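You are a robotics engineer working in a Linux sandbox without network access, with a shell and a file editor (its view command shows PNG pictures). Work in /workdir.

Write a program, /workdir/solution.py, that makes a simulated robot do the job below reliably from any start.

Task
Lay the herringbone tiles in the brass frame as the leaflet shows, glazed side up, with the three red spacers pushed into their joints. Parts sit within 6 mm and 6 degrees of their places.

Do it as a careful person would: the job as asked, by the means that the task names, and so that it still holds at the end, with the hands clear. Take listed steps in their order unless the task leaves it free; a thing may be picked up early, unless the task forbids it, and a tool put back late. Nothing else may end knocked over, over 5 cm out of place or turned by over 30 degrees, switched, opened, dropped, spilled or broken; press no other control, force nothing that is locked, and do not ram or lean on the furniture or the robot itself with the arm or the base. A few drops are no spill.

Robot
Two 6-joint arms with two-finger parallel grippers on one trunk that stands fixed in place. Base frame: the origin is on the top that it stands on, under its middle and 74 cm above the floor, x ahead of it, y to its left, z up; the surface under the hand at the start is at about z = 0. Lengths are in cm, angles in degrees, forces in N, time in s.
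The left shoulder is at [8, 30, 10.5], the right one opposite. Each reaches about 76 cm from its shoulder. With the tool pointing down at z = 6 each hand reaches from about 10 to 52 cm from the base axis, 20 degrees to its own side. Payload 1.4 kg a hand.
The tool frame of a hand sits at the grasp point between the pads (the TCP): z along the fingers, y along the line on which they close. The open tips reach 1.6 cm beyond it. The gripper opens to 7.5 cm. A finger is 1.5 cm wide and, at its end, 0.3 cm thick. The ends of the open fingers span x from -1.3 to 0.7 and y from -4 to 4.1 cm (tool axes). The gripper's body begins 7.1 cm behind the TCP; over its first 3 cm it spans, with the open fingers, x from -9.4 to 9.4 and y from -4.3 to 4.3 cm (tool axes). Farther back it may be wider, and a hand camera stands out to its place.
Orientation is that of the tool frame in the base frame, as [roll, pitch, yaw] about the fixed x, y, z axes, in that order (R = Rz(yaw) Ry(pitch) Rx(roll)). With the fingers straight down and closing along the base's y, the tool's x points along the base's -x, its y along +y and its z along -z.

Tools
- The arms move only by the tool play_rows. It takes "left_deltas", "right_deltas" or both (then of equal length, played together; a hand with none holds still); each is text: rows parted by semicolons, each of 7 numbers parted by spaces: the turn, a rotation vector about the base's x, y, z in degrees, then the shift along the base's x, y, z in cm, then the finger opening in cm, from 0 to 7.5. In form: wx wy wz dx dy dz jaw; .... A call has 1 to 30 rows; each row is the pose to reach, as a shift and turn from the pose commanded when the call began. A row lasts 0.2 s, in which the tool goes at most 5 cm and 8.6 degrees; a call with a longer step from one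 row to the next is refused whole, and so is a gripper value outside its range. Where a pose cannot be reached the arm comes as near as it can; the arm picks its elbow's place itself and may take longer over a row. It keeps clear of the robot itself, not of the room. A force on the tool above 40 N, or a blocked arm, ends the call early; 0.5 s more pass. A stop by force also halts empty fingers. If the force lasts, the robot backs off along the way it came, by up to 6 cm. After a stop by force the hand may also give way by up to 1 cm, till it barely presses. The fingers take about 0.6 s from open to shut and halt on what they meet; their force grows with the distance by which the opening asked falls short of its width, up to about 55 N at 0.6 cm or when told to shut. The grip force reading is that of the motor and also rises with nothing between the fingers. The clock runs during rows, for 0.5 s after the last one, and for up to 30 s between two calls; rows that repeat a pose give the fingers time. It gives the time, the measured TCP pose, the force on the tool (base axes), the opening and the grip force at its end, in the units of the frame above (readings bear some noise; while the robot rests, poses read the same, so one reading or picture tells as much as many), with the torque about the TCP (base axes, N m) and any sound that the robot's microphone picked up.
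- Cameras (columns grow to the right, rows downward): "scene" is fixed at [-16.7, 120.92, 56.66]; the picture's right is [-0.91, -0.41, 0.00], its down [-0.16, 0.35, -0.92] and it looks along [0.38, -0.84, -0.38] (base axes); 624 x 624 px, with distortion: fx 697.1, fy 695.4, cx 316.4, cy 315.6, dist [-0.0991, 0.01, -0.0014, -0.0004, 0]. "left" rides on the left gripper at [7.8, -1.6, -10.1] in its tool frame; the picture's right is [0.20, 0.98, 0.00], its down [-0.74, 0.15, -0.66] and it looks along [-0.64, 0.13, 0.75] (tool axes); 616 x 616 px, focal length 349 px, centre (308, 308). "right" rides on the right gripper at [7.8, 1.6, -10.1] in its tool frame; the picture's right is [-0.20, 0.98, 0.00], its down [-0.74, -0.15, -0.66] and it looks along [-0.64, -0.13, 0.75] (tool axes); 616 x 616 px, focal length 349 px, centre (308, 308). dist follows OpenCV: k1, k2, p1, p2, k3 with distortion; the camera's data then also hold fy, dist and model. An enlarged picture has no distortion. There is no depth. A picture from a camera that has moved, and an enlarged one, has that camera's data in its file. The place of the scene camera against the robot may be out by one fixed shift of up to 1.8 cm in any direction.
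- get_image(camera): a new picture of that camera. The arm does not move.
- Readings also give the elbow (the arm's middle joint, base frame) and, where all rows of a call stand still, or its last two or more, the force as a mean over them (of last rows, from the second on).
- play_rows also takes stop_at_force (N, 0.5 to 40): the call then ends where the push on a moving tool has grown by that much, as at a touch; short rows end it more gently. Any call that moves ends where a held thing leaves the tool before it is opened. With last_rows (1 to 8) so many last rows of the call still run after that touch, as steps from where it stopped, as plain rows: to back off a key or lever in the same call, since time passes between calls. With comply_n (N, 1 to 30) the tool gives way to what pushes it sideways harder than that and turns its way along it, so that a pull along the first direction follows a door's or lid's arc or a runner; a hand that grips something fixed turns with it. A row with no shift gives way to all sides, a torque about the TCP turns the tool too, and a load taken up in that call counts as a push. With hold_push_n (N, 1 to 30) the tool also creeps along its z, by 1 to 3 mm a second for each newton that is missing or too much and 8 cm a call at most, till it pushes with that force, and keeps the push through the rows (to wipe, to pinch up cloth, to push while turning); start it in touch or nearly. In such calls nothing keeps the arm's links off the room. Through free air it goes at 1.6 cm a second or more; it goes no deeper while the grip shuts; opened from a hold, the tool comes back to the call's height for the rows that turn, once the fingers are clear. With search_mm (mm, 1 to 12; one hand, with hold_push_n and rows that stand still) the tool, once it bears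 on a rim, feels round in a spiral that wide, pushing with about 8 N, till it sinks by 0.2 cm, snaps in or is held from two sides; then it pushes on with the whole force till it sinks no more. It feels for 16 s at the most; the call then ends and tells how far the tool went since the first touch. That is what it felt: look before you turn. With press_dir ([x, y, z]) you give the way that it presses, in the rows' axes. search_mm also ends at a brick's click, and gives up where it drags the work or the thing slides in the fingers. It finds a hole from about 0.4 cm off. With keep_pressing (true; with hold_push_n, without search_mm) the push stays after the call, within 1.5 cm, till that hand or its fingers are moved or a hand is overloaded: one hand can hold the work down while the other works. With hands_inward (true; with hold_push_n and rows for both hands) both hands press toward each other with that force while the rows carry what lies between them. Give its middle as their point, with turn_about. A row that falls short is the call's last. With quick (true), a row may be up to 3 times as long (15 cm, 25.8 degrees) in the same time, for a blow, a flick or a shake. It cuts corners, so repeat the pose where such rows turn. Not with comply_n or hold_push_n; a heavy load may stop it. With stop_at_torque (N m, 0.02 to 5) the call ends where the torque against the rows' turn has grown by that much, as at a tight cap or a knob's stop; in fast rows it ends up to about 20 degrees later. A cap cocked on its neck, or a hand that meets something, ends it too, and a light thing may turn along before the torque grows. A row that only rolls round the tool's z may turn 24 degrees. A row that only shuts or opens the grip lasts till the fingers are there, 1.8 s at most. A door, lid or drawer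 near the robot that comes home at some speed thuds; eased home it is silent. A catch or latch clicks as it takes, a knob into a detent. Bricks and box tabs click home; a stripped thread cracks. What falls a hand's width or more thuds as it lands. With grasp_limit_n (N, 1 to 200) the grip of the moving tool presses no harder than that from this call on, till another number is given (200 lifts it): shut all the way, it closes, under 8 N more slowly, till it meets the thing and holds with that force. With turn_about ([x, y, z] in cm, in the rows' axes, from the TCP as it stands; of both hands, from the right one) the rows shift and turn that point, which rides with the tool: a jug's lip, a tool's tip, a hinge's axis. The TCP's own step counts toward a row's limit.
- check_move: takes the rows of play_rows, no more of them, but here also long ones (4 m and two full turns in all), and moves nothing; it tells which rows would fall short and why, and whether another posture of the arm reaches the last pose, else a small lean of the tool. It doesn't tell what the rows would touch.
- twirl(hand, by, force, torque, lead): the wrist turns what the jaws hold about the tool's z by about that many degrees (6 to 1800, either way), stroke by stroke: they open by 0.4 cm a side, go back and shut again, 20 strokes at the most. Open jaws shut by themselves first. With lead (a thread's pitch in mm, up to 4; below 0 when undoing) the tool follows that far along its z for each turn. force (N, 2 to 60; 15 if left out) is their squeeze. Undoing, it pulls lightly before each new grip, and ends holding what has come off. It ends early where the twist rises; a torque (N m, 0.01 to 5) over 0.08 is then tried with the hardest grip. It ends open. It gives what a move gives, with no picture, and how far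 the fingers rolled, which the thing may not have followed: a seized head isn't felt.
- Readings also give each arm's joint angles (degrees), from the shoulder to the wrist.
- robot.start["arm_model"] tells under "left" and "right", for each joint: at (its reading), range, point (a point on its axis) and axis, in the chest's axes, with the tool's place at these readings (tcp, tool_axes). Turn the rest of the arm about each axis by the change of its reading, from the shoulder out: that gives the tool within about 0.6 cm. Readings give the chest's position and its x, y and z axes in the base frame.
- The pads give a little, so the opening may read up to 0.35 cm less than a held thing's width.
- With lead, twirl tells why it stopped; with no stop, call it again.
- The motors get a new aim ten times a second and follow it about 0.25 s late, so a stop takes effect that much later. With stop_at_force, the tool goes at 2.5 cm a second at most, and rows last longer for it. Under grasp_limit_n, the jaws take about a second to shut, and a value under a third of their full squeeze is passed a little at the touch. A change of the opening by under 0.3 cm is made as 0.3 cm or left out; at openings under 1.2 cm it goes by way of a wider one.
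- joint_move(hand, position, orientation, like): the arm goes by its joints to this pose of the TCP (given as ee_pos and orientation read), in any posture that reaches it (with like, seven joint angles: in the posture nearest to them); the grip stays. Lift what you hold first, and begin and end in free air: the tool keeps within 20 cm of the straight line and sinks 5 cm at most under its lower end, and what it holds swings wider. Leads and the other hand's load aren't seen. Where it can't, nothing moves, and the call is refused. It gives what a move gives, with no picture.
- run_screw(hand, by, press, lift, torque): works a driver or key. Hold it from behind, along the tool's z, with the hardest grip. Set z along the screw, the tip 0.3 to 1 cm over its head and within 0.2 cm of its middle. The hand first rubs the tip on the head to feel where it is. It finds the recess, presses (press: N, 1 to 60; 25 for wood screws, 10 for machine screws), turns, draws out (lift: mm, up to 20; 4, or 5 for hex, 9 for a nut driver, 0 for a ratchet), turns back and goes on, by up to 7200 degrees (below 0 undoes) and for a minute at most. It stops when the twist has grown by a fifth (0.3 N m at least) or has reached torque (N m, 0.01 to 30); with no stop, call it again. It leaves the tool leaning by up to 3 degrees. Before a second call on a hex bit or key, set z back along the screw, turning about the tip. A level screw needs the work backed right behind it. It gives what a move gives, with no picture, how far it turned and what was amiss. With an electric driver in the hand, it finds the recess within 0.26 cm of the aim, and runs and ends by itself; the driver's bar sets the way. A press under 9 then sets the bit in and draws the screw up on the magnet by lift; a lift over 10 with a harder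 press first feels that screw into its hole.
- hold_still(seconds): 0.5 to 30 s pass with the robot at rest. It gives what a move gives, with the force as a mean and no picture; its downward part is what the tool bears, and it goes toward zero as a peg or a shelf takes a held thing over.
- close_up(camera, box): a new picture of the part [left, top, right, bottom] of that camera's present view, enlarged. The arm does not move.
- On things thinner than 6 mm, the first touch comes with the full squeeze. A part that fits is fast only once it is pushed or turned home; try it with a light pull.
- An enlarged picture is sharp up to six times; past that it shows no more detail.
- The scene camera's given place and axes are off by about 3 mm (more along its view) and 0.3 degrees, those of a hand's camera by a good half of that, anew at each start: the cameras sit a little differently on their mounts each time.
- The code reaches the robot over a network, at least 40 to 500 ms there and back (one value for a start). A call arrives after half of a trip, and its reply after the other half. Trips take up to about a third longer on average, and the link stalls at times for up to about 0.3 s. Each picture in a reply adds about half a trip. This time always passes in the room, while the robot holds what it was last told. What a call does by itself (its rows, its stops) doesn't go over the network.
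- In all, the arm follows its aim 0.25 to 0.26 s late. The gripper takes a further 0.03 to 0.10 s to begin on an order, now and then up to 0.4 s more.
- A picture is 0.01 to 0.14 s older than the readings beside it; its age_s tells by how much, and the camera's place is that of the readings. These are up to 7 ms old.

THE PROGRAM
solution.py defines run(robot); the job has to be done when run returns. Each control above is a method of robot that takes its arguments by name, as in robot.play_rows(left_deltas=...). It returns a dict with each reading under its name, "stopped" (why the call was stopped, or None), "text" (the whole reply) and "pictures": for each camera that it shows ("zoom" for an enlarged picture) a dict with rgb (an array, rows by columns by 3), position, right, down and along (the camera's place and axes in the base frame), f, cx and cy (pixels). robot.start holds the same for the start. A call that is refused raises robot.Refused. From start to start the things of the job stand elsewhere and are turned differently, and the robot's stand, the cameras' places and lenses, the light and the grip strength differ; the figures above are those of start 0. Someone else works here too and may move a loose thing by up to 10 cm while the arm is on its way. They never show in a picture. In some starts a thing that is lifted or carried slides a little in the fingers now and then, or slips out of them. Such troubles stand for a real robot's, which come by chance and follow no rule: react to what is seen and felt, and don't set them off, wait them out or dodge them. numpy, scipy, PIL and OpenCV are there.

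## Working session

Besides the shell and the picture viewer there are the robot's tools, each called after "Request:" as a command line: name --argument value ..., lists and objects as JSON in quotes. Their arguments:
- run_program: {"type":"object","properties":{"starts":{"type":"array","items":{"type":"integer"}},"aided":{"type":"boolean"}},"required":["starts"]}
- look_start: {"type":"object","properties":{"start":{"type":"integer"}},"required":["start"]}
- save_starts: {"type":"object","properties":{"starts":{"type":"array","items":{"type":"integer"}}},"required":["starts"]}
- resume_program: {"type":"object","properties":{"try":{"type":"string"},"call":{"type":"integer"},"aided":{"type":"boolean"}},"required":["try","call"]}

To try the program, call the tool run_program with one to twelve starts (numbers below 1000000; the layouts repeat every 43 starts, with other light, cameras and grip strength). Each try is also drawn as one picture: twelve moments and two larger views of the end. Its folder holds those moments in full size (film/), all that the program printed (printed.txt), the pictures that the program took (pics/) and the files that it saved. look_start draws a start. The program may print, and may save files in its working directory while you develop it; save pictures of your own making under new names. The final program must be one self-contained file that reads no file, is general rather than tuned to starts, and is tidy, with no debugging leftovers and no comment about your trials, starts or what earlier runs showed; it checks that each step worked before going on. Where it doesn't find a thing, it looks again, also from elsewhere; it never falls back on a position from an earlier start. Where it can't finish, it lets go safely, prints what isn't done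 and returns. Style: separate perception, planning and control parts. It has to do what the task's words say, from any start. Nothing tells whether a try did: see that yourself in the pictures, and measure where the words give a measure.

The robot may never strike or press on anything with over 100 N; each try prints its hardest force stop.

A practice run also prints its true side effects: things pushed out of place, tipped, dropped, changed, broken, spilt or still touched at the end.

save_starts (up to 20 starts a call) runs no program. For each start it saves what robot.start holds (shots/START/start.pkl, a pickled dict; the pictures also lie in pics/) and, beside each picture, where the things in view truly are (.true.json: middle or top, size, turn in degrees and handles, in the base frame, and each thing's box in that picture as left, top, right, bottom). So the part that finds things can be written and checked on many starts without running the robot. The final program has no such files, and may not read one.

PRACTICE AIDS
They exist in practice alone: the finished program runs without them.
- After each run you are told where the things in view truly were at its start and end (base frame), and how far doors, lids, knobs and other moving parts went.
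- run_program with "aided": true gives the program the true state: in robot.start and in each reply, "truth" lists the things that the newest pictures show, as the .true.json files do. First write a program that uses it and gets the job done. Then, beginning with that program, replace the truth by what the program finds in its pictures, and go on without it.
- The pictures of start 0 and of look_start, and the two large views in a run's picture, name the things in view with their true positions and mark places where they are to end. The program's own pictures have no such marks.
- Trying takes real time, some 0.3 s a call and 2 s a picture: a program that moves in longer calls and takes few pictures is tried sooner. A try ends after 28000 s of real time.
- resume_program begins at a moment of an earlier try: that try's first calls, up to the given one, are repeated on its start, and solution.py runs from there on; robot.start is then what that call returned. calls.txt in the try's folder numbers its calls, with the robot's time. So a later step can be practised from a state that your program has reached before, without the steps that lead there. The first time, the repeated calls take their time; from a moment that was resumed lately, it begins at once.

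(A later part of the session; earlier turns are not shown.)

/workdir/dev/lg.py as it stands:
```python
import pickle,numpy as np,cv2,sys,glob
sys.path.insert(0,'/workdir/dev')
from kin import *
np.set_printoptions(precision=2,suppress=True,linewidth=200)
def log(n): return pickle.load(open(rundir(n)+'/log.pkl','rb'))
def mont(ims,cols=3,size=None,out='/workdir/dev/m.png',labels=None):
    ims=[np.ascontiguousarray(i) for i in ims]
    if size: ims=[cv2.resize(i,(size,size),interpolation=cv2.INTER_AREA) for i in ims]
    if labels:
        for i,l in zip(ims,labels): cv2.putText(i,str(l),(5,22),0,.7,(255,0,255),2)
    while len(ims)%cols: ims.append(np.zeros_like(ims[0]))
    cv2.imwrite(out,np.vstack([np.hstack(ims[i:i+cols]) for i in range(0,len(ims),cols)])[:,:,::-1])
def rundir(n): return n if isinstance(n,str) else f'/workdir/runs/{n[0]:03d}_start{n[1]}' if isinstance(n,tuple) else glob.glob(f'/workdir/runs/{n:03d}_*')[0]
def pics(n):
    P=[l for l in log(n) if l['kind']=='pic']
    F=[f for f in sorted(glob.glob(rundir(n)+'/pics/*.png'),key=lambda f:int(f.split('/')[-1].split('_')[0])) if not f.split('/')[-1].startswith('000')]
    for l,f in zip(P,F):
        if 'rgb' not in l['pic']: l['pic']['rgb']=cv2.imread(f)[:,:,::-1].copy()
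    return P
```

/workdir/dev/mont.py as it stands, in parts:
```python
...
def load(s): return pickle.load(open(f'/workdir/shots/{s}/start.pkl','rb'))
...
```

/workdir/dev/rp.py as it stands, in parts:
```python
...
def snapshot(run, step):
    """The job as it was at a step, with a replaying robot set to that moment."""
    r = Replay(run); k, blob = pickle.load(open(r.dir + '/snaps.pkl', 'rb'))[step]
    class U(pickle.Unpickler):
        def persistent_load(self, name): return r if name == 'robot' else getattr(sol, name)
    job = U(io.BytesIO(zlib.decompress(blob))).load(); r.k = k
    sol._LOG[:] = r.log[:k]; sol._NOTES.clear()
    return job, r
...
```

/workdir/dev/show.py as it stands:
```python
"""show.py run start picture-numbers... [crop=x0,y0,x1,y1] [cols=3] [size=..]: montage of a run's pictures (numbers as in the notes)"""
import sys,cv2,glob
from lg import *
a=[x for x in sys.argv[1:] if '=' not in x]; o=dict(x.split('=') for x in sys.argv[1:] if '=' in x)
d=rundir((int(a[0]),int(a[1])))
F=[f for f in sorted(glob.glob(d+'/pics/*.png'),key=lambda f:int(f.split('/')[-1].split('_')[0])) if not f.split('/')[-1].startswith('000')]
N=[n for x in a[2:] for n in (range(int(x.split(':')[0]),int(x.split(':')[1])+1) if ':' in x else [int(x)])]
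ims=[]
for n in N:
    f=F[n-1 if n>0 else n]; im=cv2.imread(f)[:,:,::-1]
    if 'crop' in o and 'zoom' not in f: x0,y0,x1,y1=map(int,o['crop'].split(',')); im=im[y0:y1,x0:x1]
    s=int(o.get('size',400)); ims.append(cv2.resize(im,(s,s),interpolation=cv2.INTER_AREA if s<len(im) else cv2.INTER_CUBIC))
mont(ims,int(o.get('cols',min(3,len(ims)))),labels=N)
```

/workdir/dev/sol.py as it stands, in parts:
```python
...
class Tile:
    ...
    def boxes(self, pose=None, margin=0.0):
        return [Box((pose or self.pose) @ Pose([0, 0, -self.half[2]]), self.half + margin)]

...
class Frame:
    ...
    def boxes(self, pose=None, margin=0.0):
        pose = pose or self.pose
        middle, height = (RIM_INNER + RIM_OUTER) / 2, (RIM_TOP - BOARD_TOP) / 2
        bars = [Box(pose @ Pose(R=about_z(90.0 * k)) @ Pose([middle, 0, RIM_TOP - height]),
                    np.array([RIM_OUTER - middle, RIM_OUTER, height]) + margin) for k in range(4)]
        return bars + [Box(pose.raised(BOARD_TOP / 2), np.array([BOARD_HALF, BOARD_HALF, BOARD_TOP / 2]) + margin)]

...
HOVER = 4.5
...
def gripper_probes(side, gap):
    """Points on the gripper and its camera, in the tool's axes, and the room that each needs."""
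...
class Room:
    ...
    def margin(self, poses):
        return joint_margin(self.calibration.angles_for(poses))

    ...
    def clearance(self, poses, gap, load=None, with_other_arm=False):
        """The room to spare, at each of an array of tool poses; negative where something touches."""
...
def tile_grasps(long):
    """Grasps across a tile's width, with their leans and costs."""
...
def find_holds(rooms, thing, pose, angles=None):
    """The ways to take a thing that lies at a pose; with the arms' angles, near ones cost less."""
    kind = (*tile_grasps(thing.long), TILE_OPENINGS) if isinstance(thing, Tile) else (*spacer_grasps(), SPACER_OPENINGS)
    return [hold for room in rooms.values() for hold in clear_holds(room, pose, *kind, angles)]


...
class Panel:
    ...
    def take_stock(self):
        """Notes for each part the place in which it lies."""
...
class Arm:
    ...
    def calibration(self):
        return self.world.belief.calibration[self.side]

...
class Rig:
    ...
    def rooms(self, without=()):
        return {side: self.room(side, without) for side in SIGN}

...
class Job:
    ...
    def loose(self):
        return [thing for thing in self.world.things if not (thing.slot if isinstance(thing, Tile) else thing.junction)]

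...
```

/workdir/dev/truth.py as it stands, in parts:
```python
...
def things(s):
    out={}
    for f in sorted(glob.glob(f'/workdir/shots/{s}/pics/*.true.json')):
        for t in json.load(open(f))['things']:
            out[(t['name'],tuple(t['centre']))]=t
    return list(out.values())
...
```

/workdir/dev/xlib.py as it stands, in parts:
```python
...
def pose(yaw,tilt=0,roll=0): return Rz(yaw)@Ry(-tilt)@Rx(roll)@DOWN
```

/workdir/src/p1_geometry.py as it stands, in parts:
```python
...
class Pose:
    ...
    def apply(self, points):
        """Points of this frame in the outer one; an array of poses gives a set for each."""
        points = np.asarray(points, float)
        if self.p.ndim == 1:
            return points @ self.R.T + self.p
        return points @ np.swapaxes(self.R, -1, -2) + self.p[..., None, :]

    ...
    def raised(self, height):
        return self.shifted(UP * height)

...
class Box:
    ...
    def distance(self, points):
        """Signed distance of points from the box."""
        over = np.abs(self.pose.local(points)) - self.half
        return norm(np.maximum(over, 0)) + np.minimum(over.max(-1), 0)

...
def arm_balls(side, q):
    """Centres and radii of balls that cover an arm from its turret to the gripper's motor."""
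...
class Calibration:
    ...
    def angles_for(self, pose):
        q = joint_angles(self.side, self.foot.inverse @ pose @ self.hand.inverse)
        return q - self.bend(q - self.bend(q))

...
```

```bash
cd /workdir/dev; cat > t40.py <<'EOF'
import pickle,glob,numpy as np
np.set_printoptions(precision=1,suppress=True,linewidth=200)
s=pickle.load(open('../shots/42/start.pkl','rb'))
m=s['arm_model']['left']; print(m if not isinstance(m,dict) else {k:(v if k!='joints' else [(j['at'],j['range']) for j in v]) for k,v in m.items()})
for d in sorted(glob.glob('../runs/01[6-9]_*')+glob.glob('../runs/02*')):
    try: st,log=pickle.load(open(d+'/log.pkl','rb'))
    except Exception: continue
    Q=np.array([l[2][s+'_joint angles'] for l in log if 'left_joint angles' in l[2] for s in ('left','right')])
    print(d[8:],Q.min(0),Q.max(0))
r=pickle.load(open('../runs/020_start42/log.pkl','rb'))[1]
for k in (318,319,322,323): print({a:b for a,b in r[k][2].items() if a.startswith(('left','stop')) })
EOF
OMP_NUM_THREADS=1 python t40.py | cut -c1-1200
```

```text
{'at': [0.34, 25.65, 0.0, 78.38, 77.09, 89.67, 0.27], 'range': [[-148.0, 173.0], [-88.0, 118.0], [0.0, 0.0], [2.0, 175.0], [-88.0, 88.0], [2.0, 178.0], [-118.0, 118.0]], 'point': [[6.0, 30.0, -4.09], [8.0, 29.99, 0.0], [8.0, 29.99, 0.0], [19.43, 29.92, 23.8], [44.65, 29.77, 23.69], [48.45, 29.75, 16.21], [44.44, 29.75, 12.76]], 'axis': [[0.0, 0.0, -1.0], [0.0059, 1.0, 0.0], [0.0, 0.0, 0.0], [0.0059, 1.0, 0.0], [0.0059, 1.0, 0.0], [0.9998, -0.0059, -0.0195], [0.0195, 0.0056, 0.9998]], 'slides': [False, False, False, False, False, False, False], 'tcp': [39.78, 29.69, -0.25], 'tool_axes': [[-0.9998, 0.0011, 0.0195], [0.001, 1.0, -0.0056], [-0.0195, -0.0056, -0.9998]]}
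016_start0 [ -63.6  -43.9    0.    36.7   46.9   57.2 -107.1] [162.6  57.4   0.  139.4  86.9 111.7 103. ]
016_start3 [ -92.3  -43.6    0.    40.     5.8   57.6 -101.7] [ 94.7  52.5   0.  144.8  85.4 127.7 105.7]
016_start4 [-103.8  -44.     0.    30.2   13.8   61.8 -100.8] [ 95.5  55.8   0.  158.4  85.2 108.8 110.6]
016_start8 [-63.8 -43.7   0.   35.9  15.1  62.6 -95.4] [ 95.2  50.7   0.  150.6  85.7 108.4 107.8]
017_start0 [ -63.3  -43.8    0.    35.4    8.3   43.3 -107.5] [ 95.1  57.7   0.  153.5  85.4 111.1 101.7]
017_start1 [ -76.4  -43.6    0.    24.8    7.2   44.4 -112.5] [ 95.7  63.4   0.  149.4  85.3 118.  100. ]
017_start2 [ -71.9  -43.9    0.    31.7   26.    65.5 -104. ] [ 95.5  58.4   0.  143.2  85.2 101.  103.3]
017_start5 [ -63.8  -44.     0.    29.9   36.9   65.3 -100.9] [ 95.3  56.9   0.  142.   85.6 122.9 111. ]
017_start6 [ -63.   -43.6    0.    28.    10.1   55.6 -110.3] [ 95.5  61.3   0.  145.5  85.1 102.9 107.4]
017_start7 [-62.9 -43.6   0.   29.9  18.3  72.7 -33.7] [ 94.9  59.4   0.  153.9  85.2 114.3 102.8]
018_start10 [ -63.6  -43.9    0.    31.4   -5.6   57.7 -103. ] [ 95.   58.9   0.  142.2  85.1 106.6 104.7]
018_start16 [ -77.9  -44.     0.    31.    15.9   56.3 -102.7] [ 95.6  55.4   0.  138.9  85.4 118.7 103.5]
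018_start9 [-142.4  -43.7    0.    34.1    1.    58.6 -105.3] [ 99.   54.1   0.  142.   85.1 103.7 103.6]
019_start1 [ -81.3  -43.5    0.    31.     7.    60.8 -112.3] [ 95.   58.9   0.  142.7  85.7 120.2 104.8]
019_start10 [ -63.5  -43.6    0.    31.4   15.1   57.7 -103.2] [ 95.2  59.1   0.  139.1  85.  105.5  83.4]
019_start36 [ -79.2  -43.9    0.    32.5    6.6   50.7 -100.4] [ 95.1  58.3   0.  148.1  85.1 120.8  78.4]
019_start7 [-75.2 -43.5   0.   33.9 -16.4  58.9 -96. ] [ 94.9  62.5   0.  147.3  85.2 119.8 102.5]
020_start10 [ -63.1  -43.8    0.    39.4   -5.4   39.2 -105.7] [ 94.8  55.1   0.  140.4  85.6 115.6  99.6]
020_start12 [ -63.3  -43.7    0.    43.1    7.6   47.5 -110.7] [ 95.4  53.2   0.  146.3  85.5 122.  103.5]
020_start14 [ -63.7  -43.5    0.    39.8   42.5   67.4 -116.5] [ 94.9  53.2   0.  131.2  85.9 106.7  57.2]
020_start15 [-140.1  -43.8    0.    54.2   45.5   61.8 -110.5] [106.4  41.3   0.  146.2  86.7 100.8  63. ]
020_start20 [ -63.2  -43.6    0.    39.9    5.9   52.  -110.5] [ 95.1  49.3   0.  158.1  85.  108.4 113.4]
020_start42 [ -80.3  -43.9    0.    25.3  -19.5   67.  -103. ] [ 95.1  64.5   0.  145.5  86.2 117.9 101.6]
{'stopped': None, 'left_ee_pos': [56.55, 12.89, 15.67], 'left_orientation': [174.9, 33.9, 123.8], 'left_wrist_force': [-10.0, 2.2, -5.1], 'left_wrist_torque': [0.03, -0.04, 0.05], 'left_finger_gap': 1.99, 'left_finger_force': 0.0, 'left_joint angles': [16.1, 45.9, 0.0, 35.9, 67.9, 73.1, -34.0], 'left_elbow': [26.21, 24.2, 28.9], "left joints allow a turn about the tool's z of": [80.0, -150.0]}
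{'stopped': None, 'left_ee_pos': [56.49, 13.01, 15.25], 'left_orientation': [175.7, 33.1, 124.3], 'left_wrist_force': [-9.3, 1.9, -4.4], 'left_mean force': [-8.99, 2.54, -4.54], 'left_wrist_torque': [0.03, 0.01, 0.03], 'left_finger_gap': 7.5, 'left_finger_force': 0.0, 'left_joint angles': [15.9, 47.1, 0.0, 34.5, 69.2, 73.1, -34.1], 'left_elbow': [26.51, 24.1, 28.51], "left joints allow a turn about the tool's z of": [80.0, -150.0]}
{'stopped': 'stopped in row 8 (left hand): the force on the tool passed its limit at 72 N (the readings are from after the stop); the commanded pose is now the measured one', 'left_ee_pos': [57.52, 6.04, 4.36], 'left_orientation': [179.7, 26.5, 150.3], 'left_wrist_force': [-1.5, 1.3, -5.7], 'left_wrist_torque': [0.07, 0.1, -0.01], 'left_finger_gap': 2.02, 'left_finger_force': 0.0, 'left_joint angles': [24.7, 62.2, 0.0, 30.1, 61.3, 88.1, -4.5], 'left_elbow': [29.01, 19.39, 22.78], "left joints allow a turn about the tool's z of": [110.0, -120.0], 'stops so far': '1, the hardest at 72 N', 'stopped in row 8 (left hand)': 'the force on the tool passed its limit at 72 N (the readings are from after the stop); the commanded pose is now the measured one'}
{'stopped': 'stopped in row 3 (left hand): the force on the tool passed its limit at 54 N (the readings are from after the stop); the commanded pose is now the measured one', 'left_ee_pos': [56.7, 6.42, 4.43], 'left_orientation': [179.8, 24.3, 150.4], 'left_wrist_force': [10.4, -4.4, -1.7], 'left_wrist_torque': [0.05, 0.08, -0.02], 'left_finger_gap': 2.02, 'left_finger_force': 0.1, 'left_joint angles': [24.7, 62.6, 0.0, 28.5, 64.6, 88.2, -4.4], 'left_elbow': [29.11, 19.41, 22.59], "left joints allow a turn about the tool's z of": [110.0, -120.0], 'stops so far': '2, the hardest at 72 N', 'stopped in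 row 3 (left hand)': 'the force on the tool passed its limit at 54 N (the readings are from after the stop); the commanded pose is now the measured one'}
```

```bash
cd /workdir/dev; cat truth.py | head -30; cat synth.py; cat > t41.py <<'EOF'
from truth import things
import numpy as np
for s in range(43):
    for t in things(s):
        if 'tile' not in t['name']: continue
        p=np.array(t['centre'][:2]); d=p-[6,30*np.sign(p[1])]; r=np.hypot(*d); az=np.degrees(np.arctan2(d[1],d[0]))
        per=180 if 'long' in t['name'] else 90
        if r>52 or p[0]<11: print(s,t['name'],p,'r %.1f'%r,'skew %.0f'%((t['yaw']-az+per/2)%per-per/2),'yaw',t['yaw'])
EOF
python t41.py
```

```text
import json,glob
def things(s):
    out={}
    for f in sorted(glob.glob(f'/workdir/shots/{s}/pics/*.true.json')):
        for t in json.load(open(f))['things']:
            out[(t['name'],tuple(t['centre']))]=t
    return list(out.values())
if __name__=='__main__':
    import pickle
    names=set()
    for s in list(range(46))+[86]:
        T=things(s)
        for t in T: names.add((t['name'],tuple(t['size'])))
        lf=[t for t in T if t['name']=='leaflet']
        d=pickle.load(open(f'/workdir/shots/{s}/start.pkl','rb'))
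        print(s,len(T),'leaf',[(t['centre'][:2],t['yaw']) for t in lf],'sp',[(*t['centre'],t['tilt']) for t in T if 'spacer' in t['name']], 'odd',[(t['name'],t['centre'],t['tilt']) for t in T if 'tile' in t['name'] and 'spacer' not in t['name'] and (t['tilt']>0 or t['centre'][2]>0.65)])
    print(names)
from ds import *
import time
def world(st):
    T=things(st); w=World(); g={t['name']:t for t in T}
    c=g.get('thinset carton'); l=g.get('leaflet')
    if c: fx,fy=c['centre'][0]-32,c['centre'][1]-46
    elif l: fx,fy=35,round((l['centre'][1]+7)/5)*5
    else: fx,fy=35,25
    fy={1:25,2:25}.get(st,fy)
    w.frame=Frame(flat_pose(fx,fy,0,0)); w.belief.add(w.frame,spread(.1,.1))
    def put(p,B): w.fixtures+=[Box(p@b.pose,b.half) for b in B]
    put(flat_pose(fx+13.8,fy+25.6,0,0),RACK_BOXES)
    if l: put(flat_pose(*l['centre'][:2],0,l['yaw']+90)@Pose([-9.65,0,0]),LEAFLET_BOXES)
    if c: put(flat_pose(*c['centre'][:2],0,8)@Pose([-5.5,0,0]),CARTON_BOXES)
    for t in T:
        if t['name'].endswith(' tile'):
            b=Tile(t['name'].split()[1],t['name'].startswith('long'),flat_pose(*t['centre'][:2],1.1,t['yaw'])); w.belief.add(b,spread(.1,.1))
        if 'spacer' in t['name']:
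            R=about_z(t['yaw'])@about_y(-t['tilt'] if t['tilt']>3 else 0.)
            s=Spacer(Pose(np.array(t['centre'])-R[:,2]*.6,R)); s.measured=s.turn_known=True
            low=s.pose.apply(np.vstack(Spacer.BODY))[:,2].min()
            if t['centre'][2]<1.3: s.pose=s.pose.raised(-low)
            w.spacers.append(s)
    corners=np.vstack([b.corners for b in w.obstacles(w.spacers)]+[np.zeros((1,3))]); w.table=cv2.convexHull(corners[:,:2].astype(np.float32))
    return w
PARKQ={s:joint_angles(s,polar_pose(s,*Rig.PARK)) for s in SIGN}
def rooms(w,th): return {s:Room(s,w,PARKQ,[th]) for s in SIGN}
def slot_goals(w,slot):
    g=w.frame.pose@cell_pose(slot.row,slot.column,LAID_TOP,slot.yaw)
    return [g@Pose(R=about_z(float(y))) for y in range(0,360,180 if slot.long else 90)]
if __name__=='__main__':
  import sys
  for st in range(*map(int,sys.argv[1:3])):
    w=world(st); out=[]; t0=time.time(); sp=w.spacers; w.spacers=[]
    for slot in SLOTS:
        C=[t for t in w.tiles if not t.slot and (t.colour,t.long)==(slot.colour,slot.long)]
        if not C: continue
        G=slot_goals(w,slot); th=min(C,key=lambda t:norm(t.pose.p-G[0].p)); s=''
        for k in range(4):
            R=rooms(w,th); tr=plan_transfer(w,R,th,PARKQ,G)
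            if tr is None:
                sl=plan_fetch(R,th)
                if sl: s+='F'; th.pose=sl.target; continue
                s+='NONE(%s %s y%.0f)'%(th,th.pose.p[:2].round(),th.pose.yaw); th.pose=G[0]; break
            s+='%s%d'%(tr.hold.side[0],tr.hold.lean); th.pose=flat_pose(*tr.target.p[:2],LAID_TOP if tr.final else 1.1,tr.target.yaw)
            if tr.final: break
        th.slot=slot; out.append(s)
    w.spacers=sp
    for th,j in zip(sp,JUNCTIONS):
        G=[w.frame.pose@cell_pose(j.row,j.column,LAID_TOP,j.yaw)]; s='S%d:'%th.pose.tilt
        if th.pose.p[2]>1.5: th.pose=G[0]; continue
        for k in range(5):
            R=rooms(w,th); tr=plan_transfer(w,R,th,PARKQ,G)
            if tr is None: s+='NONE(%s)'%th.pose.p.round(); break
            s+='%s%d%s'%(tr.hold.side[0],tr.hold.lean,'R'*(tr.hold.opening==ROUGH_OPENING))
            if tr.final: break
            th.pose=toppled(th,tr.target); s+='>%d,'%th.pose.tilt
        th.pose=G[0]; out.append(s)
    print(st,' '.join(out),'%.0fs'%(time.time()-t0),flush=True)
0 long teal tile [62.9 27.7] r 56.9 skew -44 yaw 134.0
1 square white tile [58.  -7.6] r 56.6 skew -41 yaw -108.0
1 red tile spacer [57.7 47.6] r 54.6 skew -36 yaw -17.0
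2 long white tile [ 8.1 13.2] r 16.9 skew -75 yaw -158.0
4 long white tile [ 4.8 12.9] r 17.1 skew -53 yaw 33.0
4 red tile spacer [ 9.2 46.2] r 16.5 skew -30 yaw -131.0
6 red tile spacer [54.6  7.4] r 53.6 skew 29 yaw 94.0
7 square teal tile [66.4 -2.8] r 66.2 skew 12 yaw -144.0
7 red tile spacer [65.8 -0.9] r 66.5 skew -45 yaw -19.0
9 long teal tile [62.1 43.4] r 57.7 skew -6 yaw -173.0
10 square teal tile [63.6 42.6] r 59.0 skew -20 yaw -8.0
10 square white tile [10.1  1.3] r 29.0 skew -13 yaw 85.0
12 square teal tile [64.6 20.8] r 59.3 skew 33 yaw -156.0
13 long teal tile [58.2 -6.9] r 57.1 skew 22 yaw -134.0
13 long white tile [ 47.7 -61.8] r 52.4 skew -37 yaw 106.0
13 red tile spacer [55.5 -1.8] r 57.0 skew -6 yaw -156.0
14 long teal tile [ 8.2 10.9] r 19.2 skew -10 yaw -93.0
14 square teal tile [59.8 25.8] r 54.0 skew -26 yaw -120.0
15 long teal tile [ 1.  11.8] r 18.9 skew 87 yaw -18.0
15 long teal tile [-4.5 21.5] r 13.5 skew -31 yaw -172.0
15 long white tile [ -0.6 -16.2] r 15.3 skew -43 yaw -107.0
16 long teal tile [60.8 12.6] r 57.5 skew 85 yaw 67.0
17 long teal tile [8.4 9.5] r 20.6 skew -2 yaw -85.0
17 red tile spacer [59.   7.8] r 57.5 skew 16 yaw 173.0
18 long teal tile [62.2 15. ] r 58.2 skew 59 yaw 44.0
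19 long teal tile [ 6.1 13.2] r 16.8 skew 65 yaw -25.0
19 square teal tile [58.8 27.7] r 52.9 skew 27 yaw 115.0
21 long teal tile [58.4  4.6] r 58.2 skew -38 yaw -64.0
21 red tile spacer [58.  14.5] r 54.3 skew -25 yaw -42.0
22 square teal tile [59.6 -2.4] r 60.3 skew 21 yaw -132.0
22 long white tile [  9.3 -48.5] r 18.8 skew -40 yaw -120.0
24 long white tile [  4.3 -60.4] r 30.4 skew 21 yaw 108.0
25 red tile spacer [58.6  8.1] r 57.0 skew 7 yaw 74.0
26 square teal tile [58.3 25.2] r 52.5 skew -22 yaw 153.0
27 long white tile [ 10.3 -59.5] r 29.8 skew 89 yaw 7.0
28 long teal tile [61.9 14.6] r 58.0 skew 76 yaw -119.0
28 square teal tile [65.4 25.1] r 59.6 skew -24 yaw 151.0
30 long white tile [  8.7 -10.4] r 19.8 skew 44 yaw 126.0
31 square teal tile [65.  19.3] r 60.0 skew 25 yaw 105.0
32 red tile spacer [54.7  2. ] r 56.2 skew -19 yaw -139.0
32 red tile spacer [54.2 -3.9] r 54.8 skew 26 yaw -126.0
36 long teal tile [51.1 65.2] r 57.2 skew 42 yaw 80.0
36 square teal tile [62.  52.2] r 60.2 skew -26 yaw -4.0
36 red tile spacer [56.5 63.7] r 60.7 skew -5 yaw 119.0
37 square white tile [ 8.3 -7.3] r 22.8 skew 36 yaw 30.0
38 long white tile [ 41.6 -68.8] r 52.7 skew -61 yaw 72.0
39 square teal tile [60.3 51.3] r 58.3 skew 31 yaw 142.0
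39 red tile spacer [47.6 66.7] r 55.5 skew -9 yaw -58.0
40 long white tile [  8.  -13.9] r 16.2 skew 40 yaw 123.0
41 long teal tile [46.4 68. ] r 55.5 skew -17 yaw -154.0
41 red tile spacer [53.5 62.9] r 57.8 skew -7 yaw 118.0
42 long teal tile [ 9.5 -9.3] r 21.0 skew 89 yaw 169.0
42 square teal tile [63.8 -7.1] r 62.2 skew 30 yaw -128.0
42 square teal tile [62.   2.2] r 62.5 skew 31 yaw -175.0
42 long white tile [  4.9 -46.3] r 16.3 skew 64 yaw -30.0
```

```bash
cd /workdir/dev; grep -a -E "SETBACK|FETCH|PLACED|STAGED|PUT|search" ../runs/020_start15/notes.txt | cut -c1-120 | head -40; ls ../runs/020_start15/film | head -20; OMP_NUM_THREADS=1 python show.py 20 15 4:6 14:16 87:92 size=400 cols=4
```

```text
[79 p30] STAGED spacer [ 37.97 -27.97   0.73] 0.65
[103 p36] STAGED spacer [29.9  45.95  0.74] 0.1
[126 p41] PLACED square teal tile [ 0.05 -0.06  0.    0.01 -0.05 -0.2 ]
[166 p50] PLACED square white tile [ 0.08 -0.    0.01  0.01 -0.08  0.02]
[222 p61] PLACED square teal tile [ 0.13 -0.11  0.   -0.   -0.08  0.58]
[258 p69] PLACED long white tile [ 0.11 -0.01  0.01 -0.01 -0.1  -0.62]
[313 p80] PLACED long teal tile [ 0.02 -0.08  0.   -0.11  0.    0.26]
[356 p89] PLACED long white tile [-0.14  0.05  0.01 -0.   -0.1   0.76]
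[356 p89] SETBACK the long teal tile doesn't show where it was
[360 p90] search [-0.19 12.38  1.  ] right 434
[360 p90] search [-6.67 19.33  1.  ] None 425
[364 p91] search [9.5 4.  1. ] right 419
[364 p91] search [-9.  6.  1.] None 416
[364 p91] search [12.  16.5  1. ] None 414
[364 p91] search [-9.  0.  1.] None 413
[368 p92] SETBACK there is no way to take the long teal tile
[372 p93] SETBACK there is no way to take the long teal tile
[376 p94] SETBACK there is no way to take the long white tile
[380 p95] SETBACK there is no way to take the long white tile
[384 p96] SETBACK there is no way to take the long white tile
[390 p97] SETBACK there is no way to take the long teal tile
[394 p98] SETBACK there is no way to take the long teal tile
[398 p99] SETBACK there is no way to take the long teal tile
[445 p108] PLACED square white tile [ 0.01  0.09  0.    0.   -0.11 -0.17]
[452 p109] SETBACK there is no way to take the long teal tile
[456 p110] SETBACK there is no way to take the long teal tile
[460 p111] SETBACK there is no way to take the long teal tile
[467 p112] SETBACK there is no way to take the long white tile
[471 p113] SETBACK there is no way to take the long white tile
[475 p114] SETBACK there is no way to take the long white tile
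[479 p115] SETBACK there is no way to take the long teal tile
[479 p115] SETBACK the long teal tile doesn't show where it was
[483 p116] search [-0.19 12.38  1.  ] right 409
[483 p116] SETBACK the long teal tile doesn't show where it was
[483 p116] search [-6. 21.  1.] None 407
[487 p117] search [-2.73 11.45  1.  ] right 395
[493 p118] search [-6.   32.14  1.  ] left 382
[498 p119] SETBACK there is no way to take the long teal tile
[502 p120] SETBACK there is no way to take the long teal tile
[506 p121] SETBACK there is no way to take the long teal tile
00_0s.png
01_37s.png
02_98s.png
03_143s.png
04_202s.png
05_282s.png
06_396s.png
07_553s.png
08_754s.png
09_886s.png
10_1035s.png
11_1095s.png
```

View /workdir/dev/m.png

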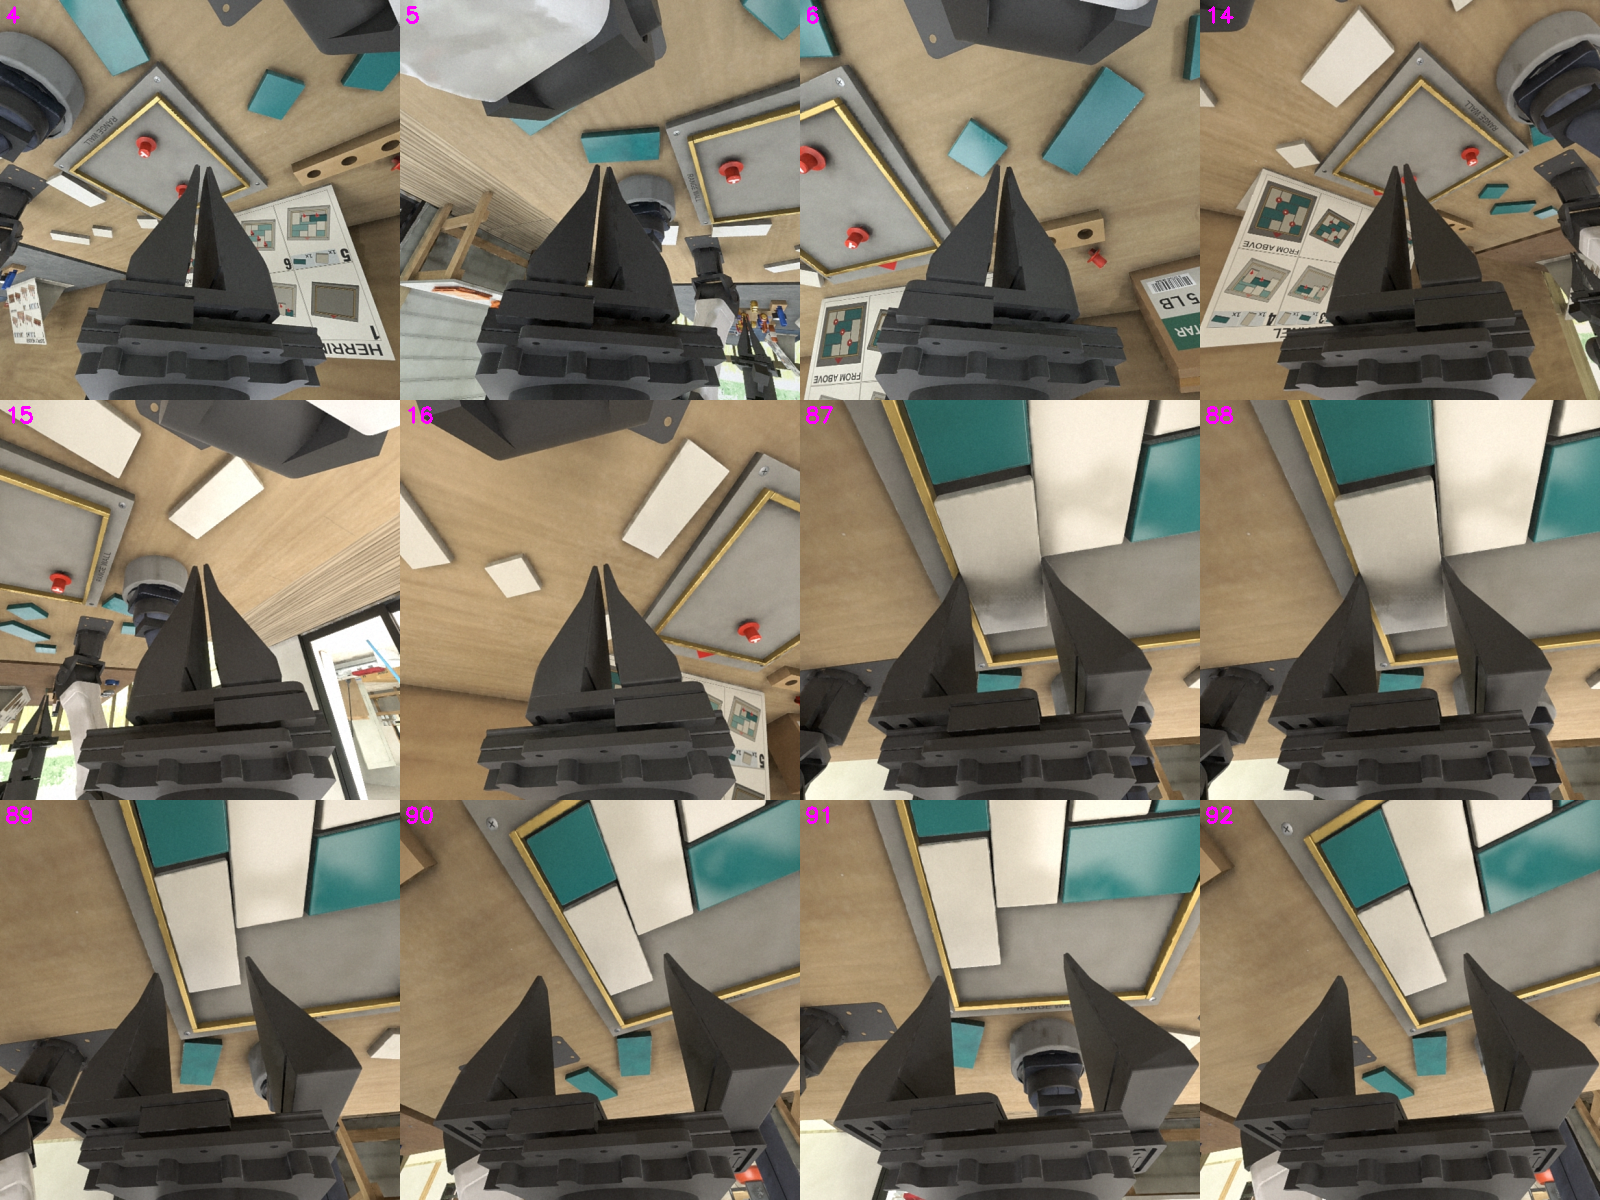

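View /workdir/runs/020_start15/film.png

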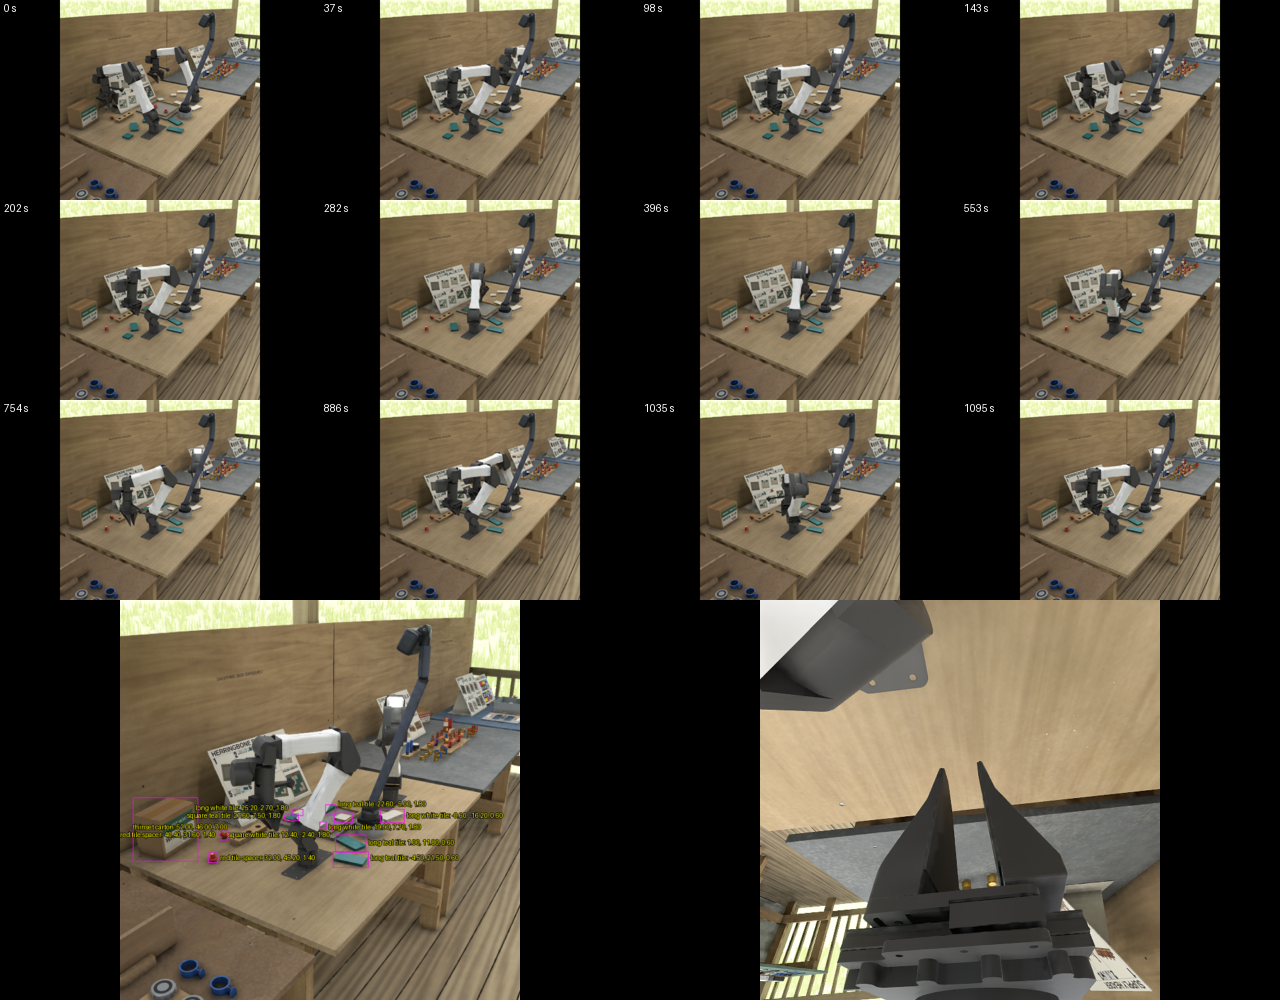

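```bash
cd /workdir/dev; grep -a -n "STEP" ../runs/020_start15/notes.txt | sed -n '12,24p'; cat > t42.py <<'EOF'
import sys
from rp import *
np.set_printoptions(precision=2,suppress=True,linewidth=200)
job,r=snapshot((20,15),int(sys.argv[1])); job.panel.take_stock()
for t in job.loose():
    if not isinstance(t,Tile): continue
    print(t,t.pose.p,round(t.pose.yaw))
    for side,room in job.rig.rooms([t]).items():
        g,lean,c=tile_grasps(t.long); tools=t.pose@g
        m=np.minimum(room.margin(tools),room.margin(tools.raised(HOVER)))
        ok=np.flatnonzero(m>-40)
        if not len(ok): continue
        cl=room.clearance(tools[ok],6.4)
        best=np.argsort(-np.minimum(m[ok]/5,cl))[:4]
        for b in best:
            k=ok[b]; pts=tools[k].apply(gripper_probes(side,6.4)[0]); cen,rad=arm_balls(side,room.calibration.angles_for(tools[k]))
            d=[min(bx.distance(pts).min(),(bx.distance(cen[4:])-rad[4:]).min()) for bx in room.boxes]
            print('  ',side,'lean',lean[k],'margin %.1f'%m[k],'clear %.2f'%cl[b],room.calibration.angles_for(tools[k]),room.boxes[np.argmin(d)].pose.p,round(min(d),2))
    print('  holds',len(find_holds(job.rig.rooms([t]),t,t.pose)))
EOF
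OMP_NUM_THREADS=1 python t42.py 20
```

```text
130:[356 p89] STEP 11
132:[356 p89] STEP 12
134:[360 p90] STEP 13
136:[360 p90] STEP 14
138:[364 p91] STEP 15
140:[364 p91] STEP 16
142:[364 p91] STEP 17
144:[364 p91] STEP 18
146:[368 p92] STEP 19
148:[372 p93] STEP 20
150:[376 p94] STEP 21
152:[380 p95] STEP 22
154:[384 p96] STEP 23
square white tile [ 26.93 -30.5    1.1 ] 38
   left lean -22.0 margin -10.4 clear 0.10 [ 82.02  78.26  13.63  93.82 110.03 -60.08] [-1.  0. 20.] 0.6
   left lean -22.0 margin -10.4 clear 0.36 [ 81.35  78.19  13.63  93.66 110.15 -60.77] [-1.  0. 20.] 0.86
   left lean -22.0 margin -10.4 clear 0.37 [ 80.67  78.13  13.62  93.5  110.27 -61.47] [-1.  0. 20.] 1.13
   left lean -10.0 margin -10.4 clear 0.40 [70.96 77.15 13.62 93.91 88.14 16.88] [ 4.6 30.   3. ] 3.94
   right lean 0.0 margin 25.3 clear 0.43 [-11.45   0.83 128.25  51.71  91.38  43.17] [ 37.93 -27.98   1.68] 5.0
   right lean 0.0 margin 25.5 clear 0.43 [  3.37  -1.08 130.21  51.41  91.   -32.01] [ 37.93 -27.98   1.68] 4.9
   right lean 0.0 margin 25.2 clear 0.43 [-10.04  -0.59 129.68  51.73  91.34  44.59] [ 37.93 -27.98   1.68] 5.1
   right lean 0.0 margin 25.6 clear 0.43 [  4.49   0.56 128.58  51.39  90.97 -30.88] [ 37.93 -27.98   1.68] 4.23
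  holds 55
long white tile [ -1.22 -16.55   1.1 ] 75
   left lean 40.0 margin 13.4 clear -7.48 [ 98.56  17.77 113.16   3.73  85.47  -5.5 ] [-1.  0. 20.] -6.98
   left lean 8.0 margin -10.4 clear -7.51 [100.78  56.43  40.76  69.28  89.95  -5.67] [-1.  0. 20.] -7.01
   left lean 16.0 margin 11.8 clear -7.51 [100.21  40.    70.6   47.93  88.94  -5.92] [-1.  0. 20.] -7.01
   left lean 0.0 margin 1.1 clear -7.55 [100.56  53.46  47.39  73.74  90.83  -6.08] [-1.  0. 20.] -7.05
   right lean 16.0 margin -1.3 clear 0.35 [113.34 -27.48 146.82  47.31  99.88  40.09] [  4.6 -30.    3. ] 0.88
   right lean 8.0 margin 1.0 clear -0.82 [110.98 -22.93 144.43  51.28  94.54  38.42] [-1.  0. 20.] -0.32
   right lean 24.0 margin -4.5 clear 0.37 [116.48 -32.02 149.88  43.11 105.85  41.91] [  4.6 -30.    3. ] 0.97
   right lean 16.0 margin 1.5 clear -0.94 [110.52 -24.74 145.42  45.53  99.25  37.31] [-1.  0. 20.] -0.44
  holds 0
long teal tile [-0.22 11.59  1.1 ] 164
   left lean -10.0 margin 26.2 clear -0.85 [ 81.71  -5.1  135.16  50.25  82.21  63.54] [-1.  0. 20.] -0.2
   left lean -22.0 margin 23.4 clear -0.88 [ 74.31   3.49 132.02  53.23  73.07  54.38] [-1.  0. 20.] -0.33
   left lean -22.0 margin 24.2 clear -0.92 [ 77.02   1.73 133.79  52.31  72.49  57.18] [-1.  0. 20.] -0.32
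   left lean 40.0 margin -4.1 clear -0.96 [  82.76    0.09  132.04   64.41   55.32 -121.93] [-1.  0. 20.] -0.37
   right lean -10.0 margin 16.3 clear -0.85 [ 82.87  28.81  92.75  56.17  79.6  101.69] [-1.  0. 20.] -0.2
   right lean -22.0 margin 20.9 clear -0.88 [78.04 29.32 96.67 51.45 67.59 97.08] [-1.  0. 20.] -0.33
   right lean 40.0 margin 30.0 clear -0.91 [ 81.95  26.73  96.4   47.75  50.1  -76.1 ] [-1.  0. 20.] -0.36
   right lean -22.0 margin 18.8 clear -0.92 [79.95 29.37 96.51 50.73 67.65 99.16] [-1.  0. 20.] -0.32
  holds 0
long teal tile [-6.01 21.25  1.1 ] 9
   left lean 40.0 margin 4.6 clear -2.29 [107.43 -56.98 160.59  52.18  55.06 -57.8 ] [ 4.6 30.   3. ] -1.59
   left lean 32.0 margin -2.5 clear -2.42 [114.46 -54.44 157.92  53.44  64.03 -52.79] [ 4.6 30.   3. ] -0.74
   left lean -22.0 margin -11.4 clear -2.44 [119.17 -50.06 162.58  49.49  73.77 129.44] [ 4.6 30.   3. ] -1.18
   left lean 32.0 margin -9.6 clear -2.86 [121.58 -53.14 158.01  48.66  66.54 -45.34] [ 4.6 30.   3. ] -1.33
   right lean -22.0 margin -11.6 clear -3.19 [88.3  75.   13.25 95.03 67.87 80.2 ] [ 4.6 30.   3. ] -2.75
   right lean -22.0 margin -12.1 clear -3.30 [86.94 75.12 13.26 95.49 67.98 78.73] [ 4.6 30.   3. ] -2.85
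   right lean 40.0 margin -16.0 clear -3.37 [ 89.73  73.25  13.27  99.4   49.86 -99.96] [-1.  0. 20.] -2.87
   right lean -22.0 margin -11.1 clear -3.45 [89.89 74.87 13.25 94.49 67.76 81.93] [-1.  0. 20.] -2.95
  holds 0
```

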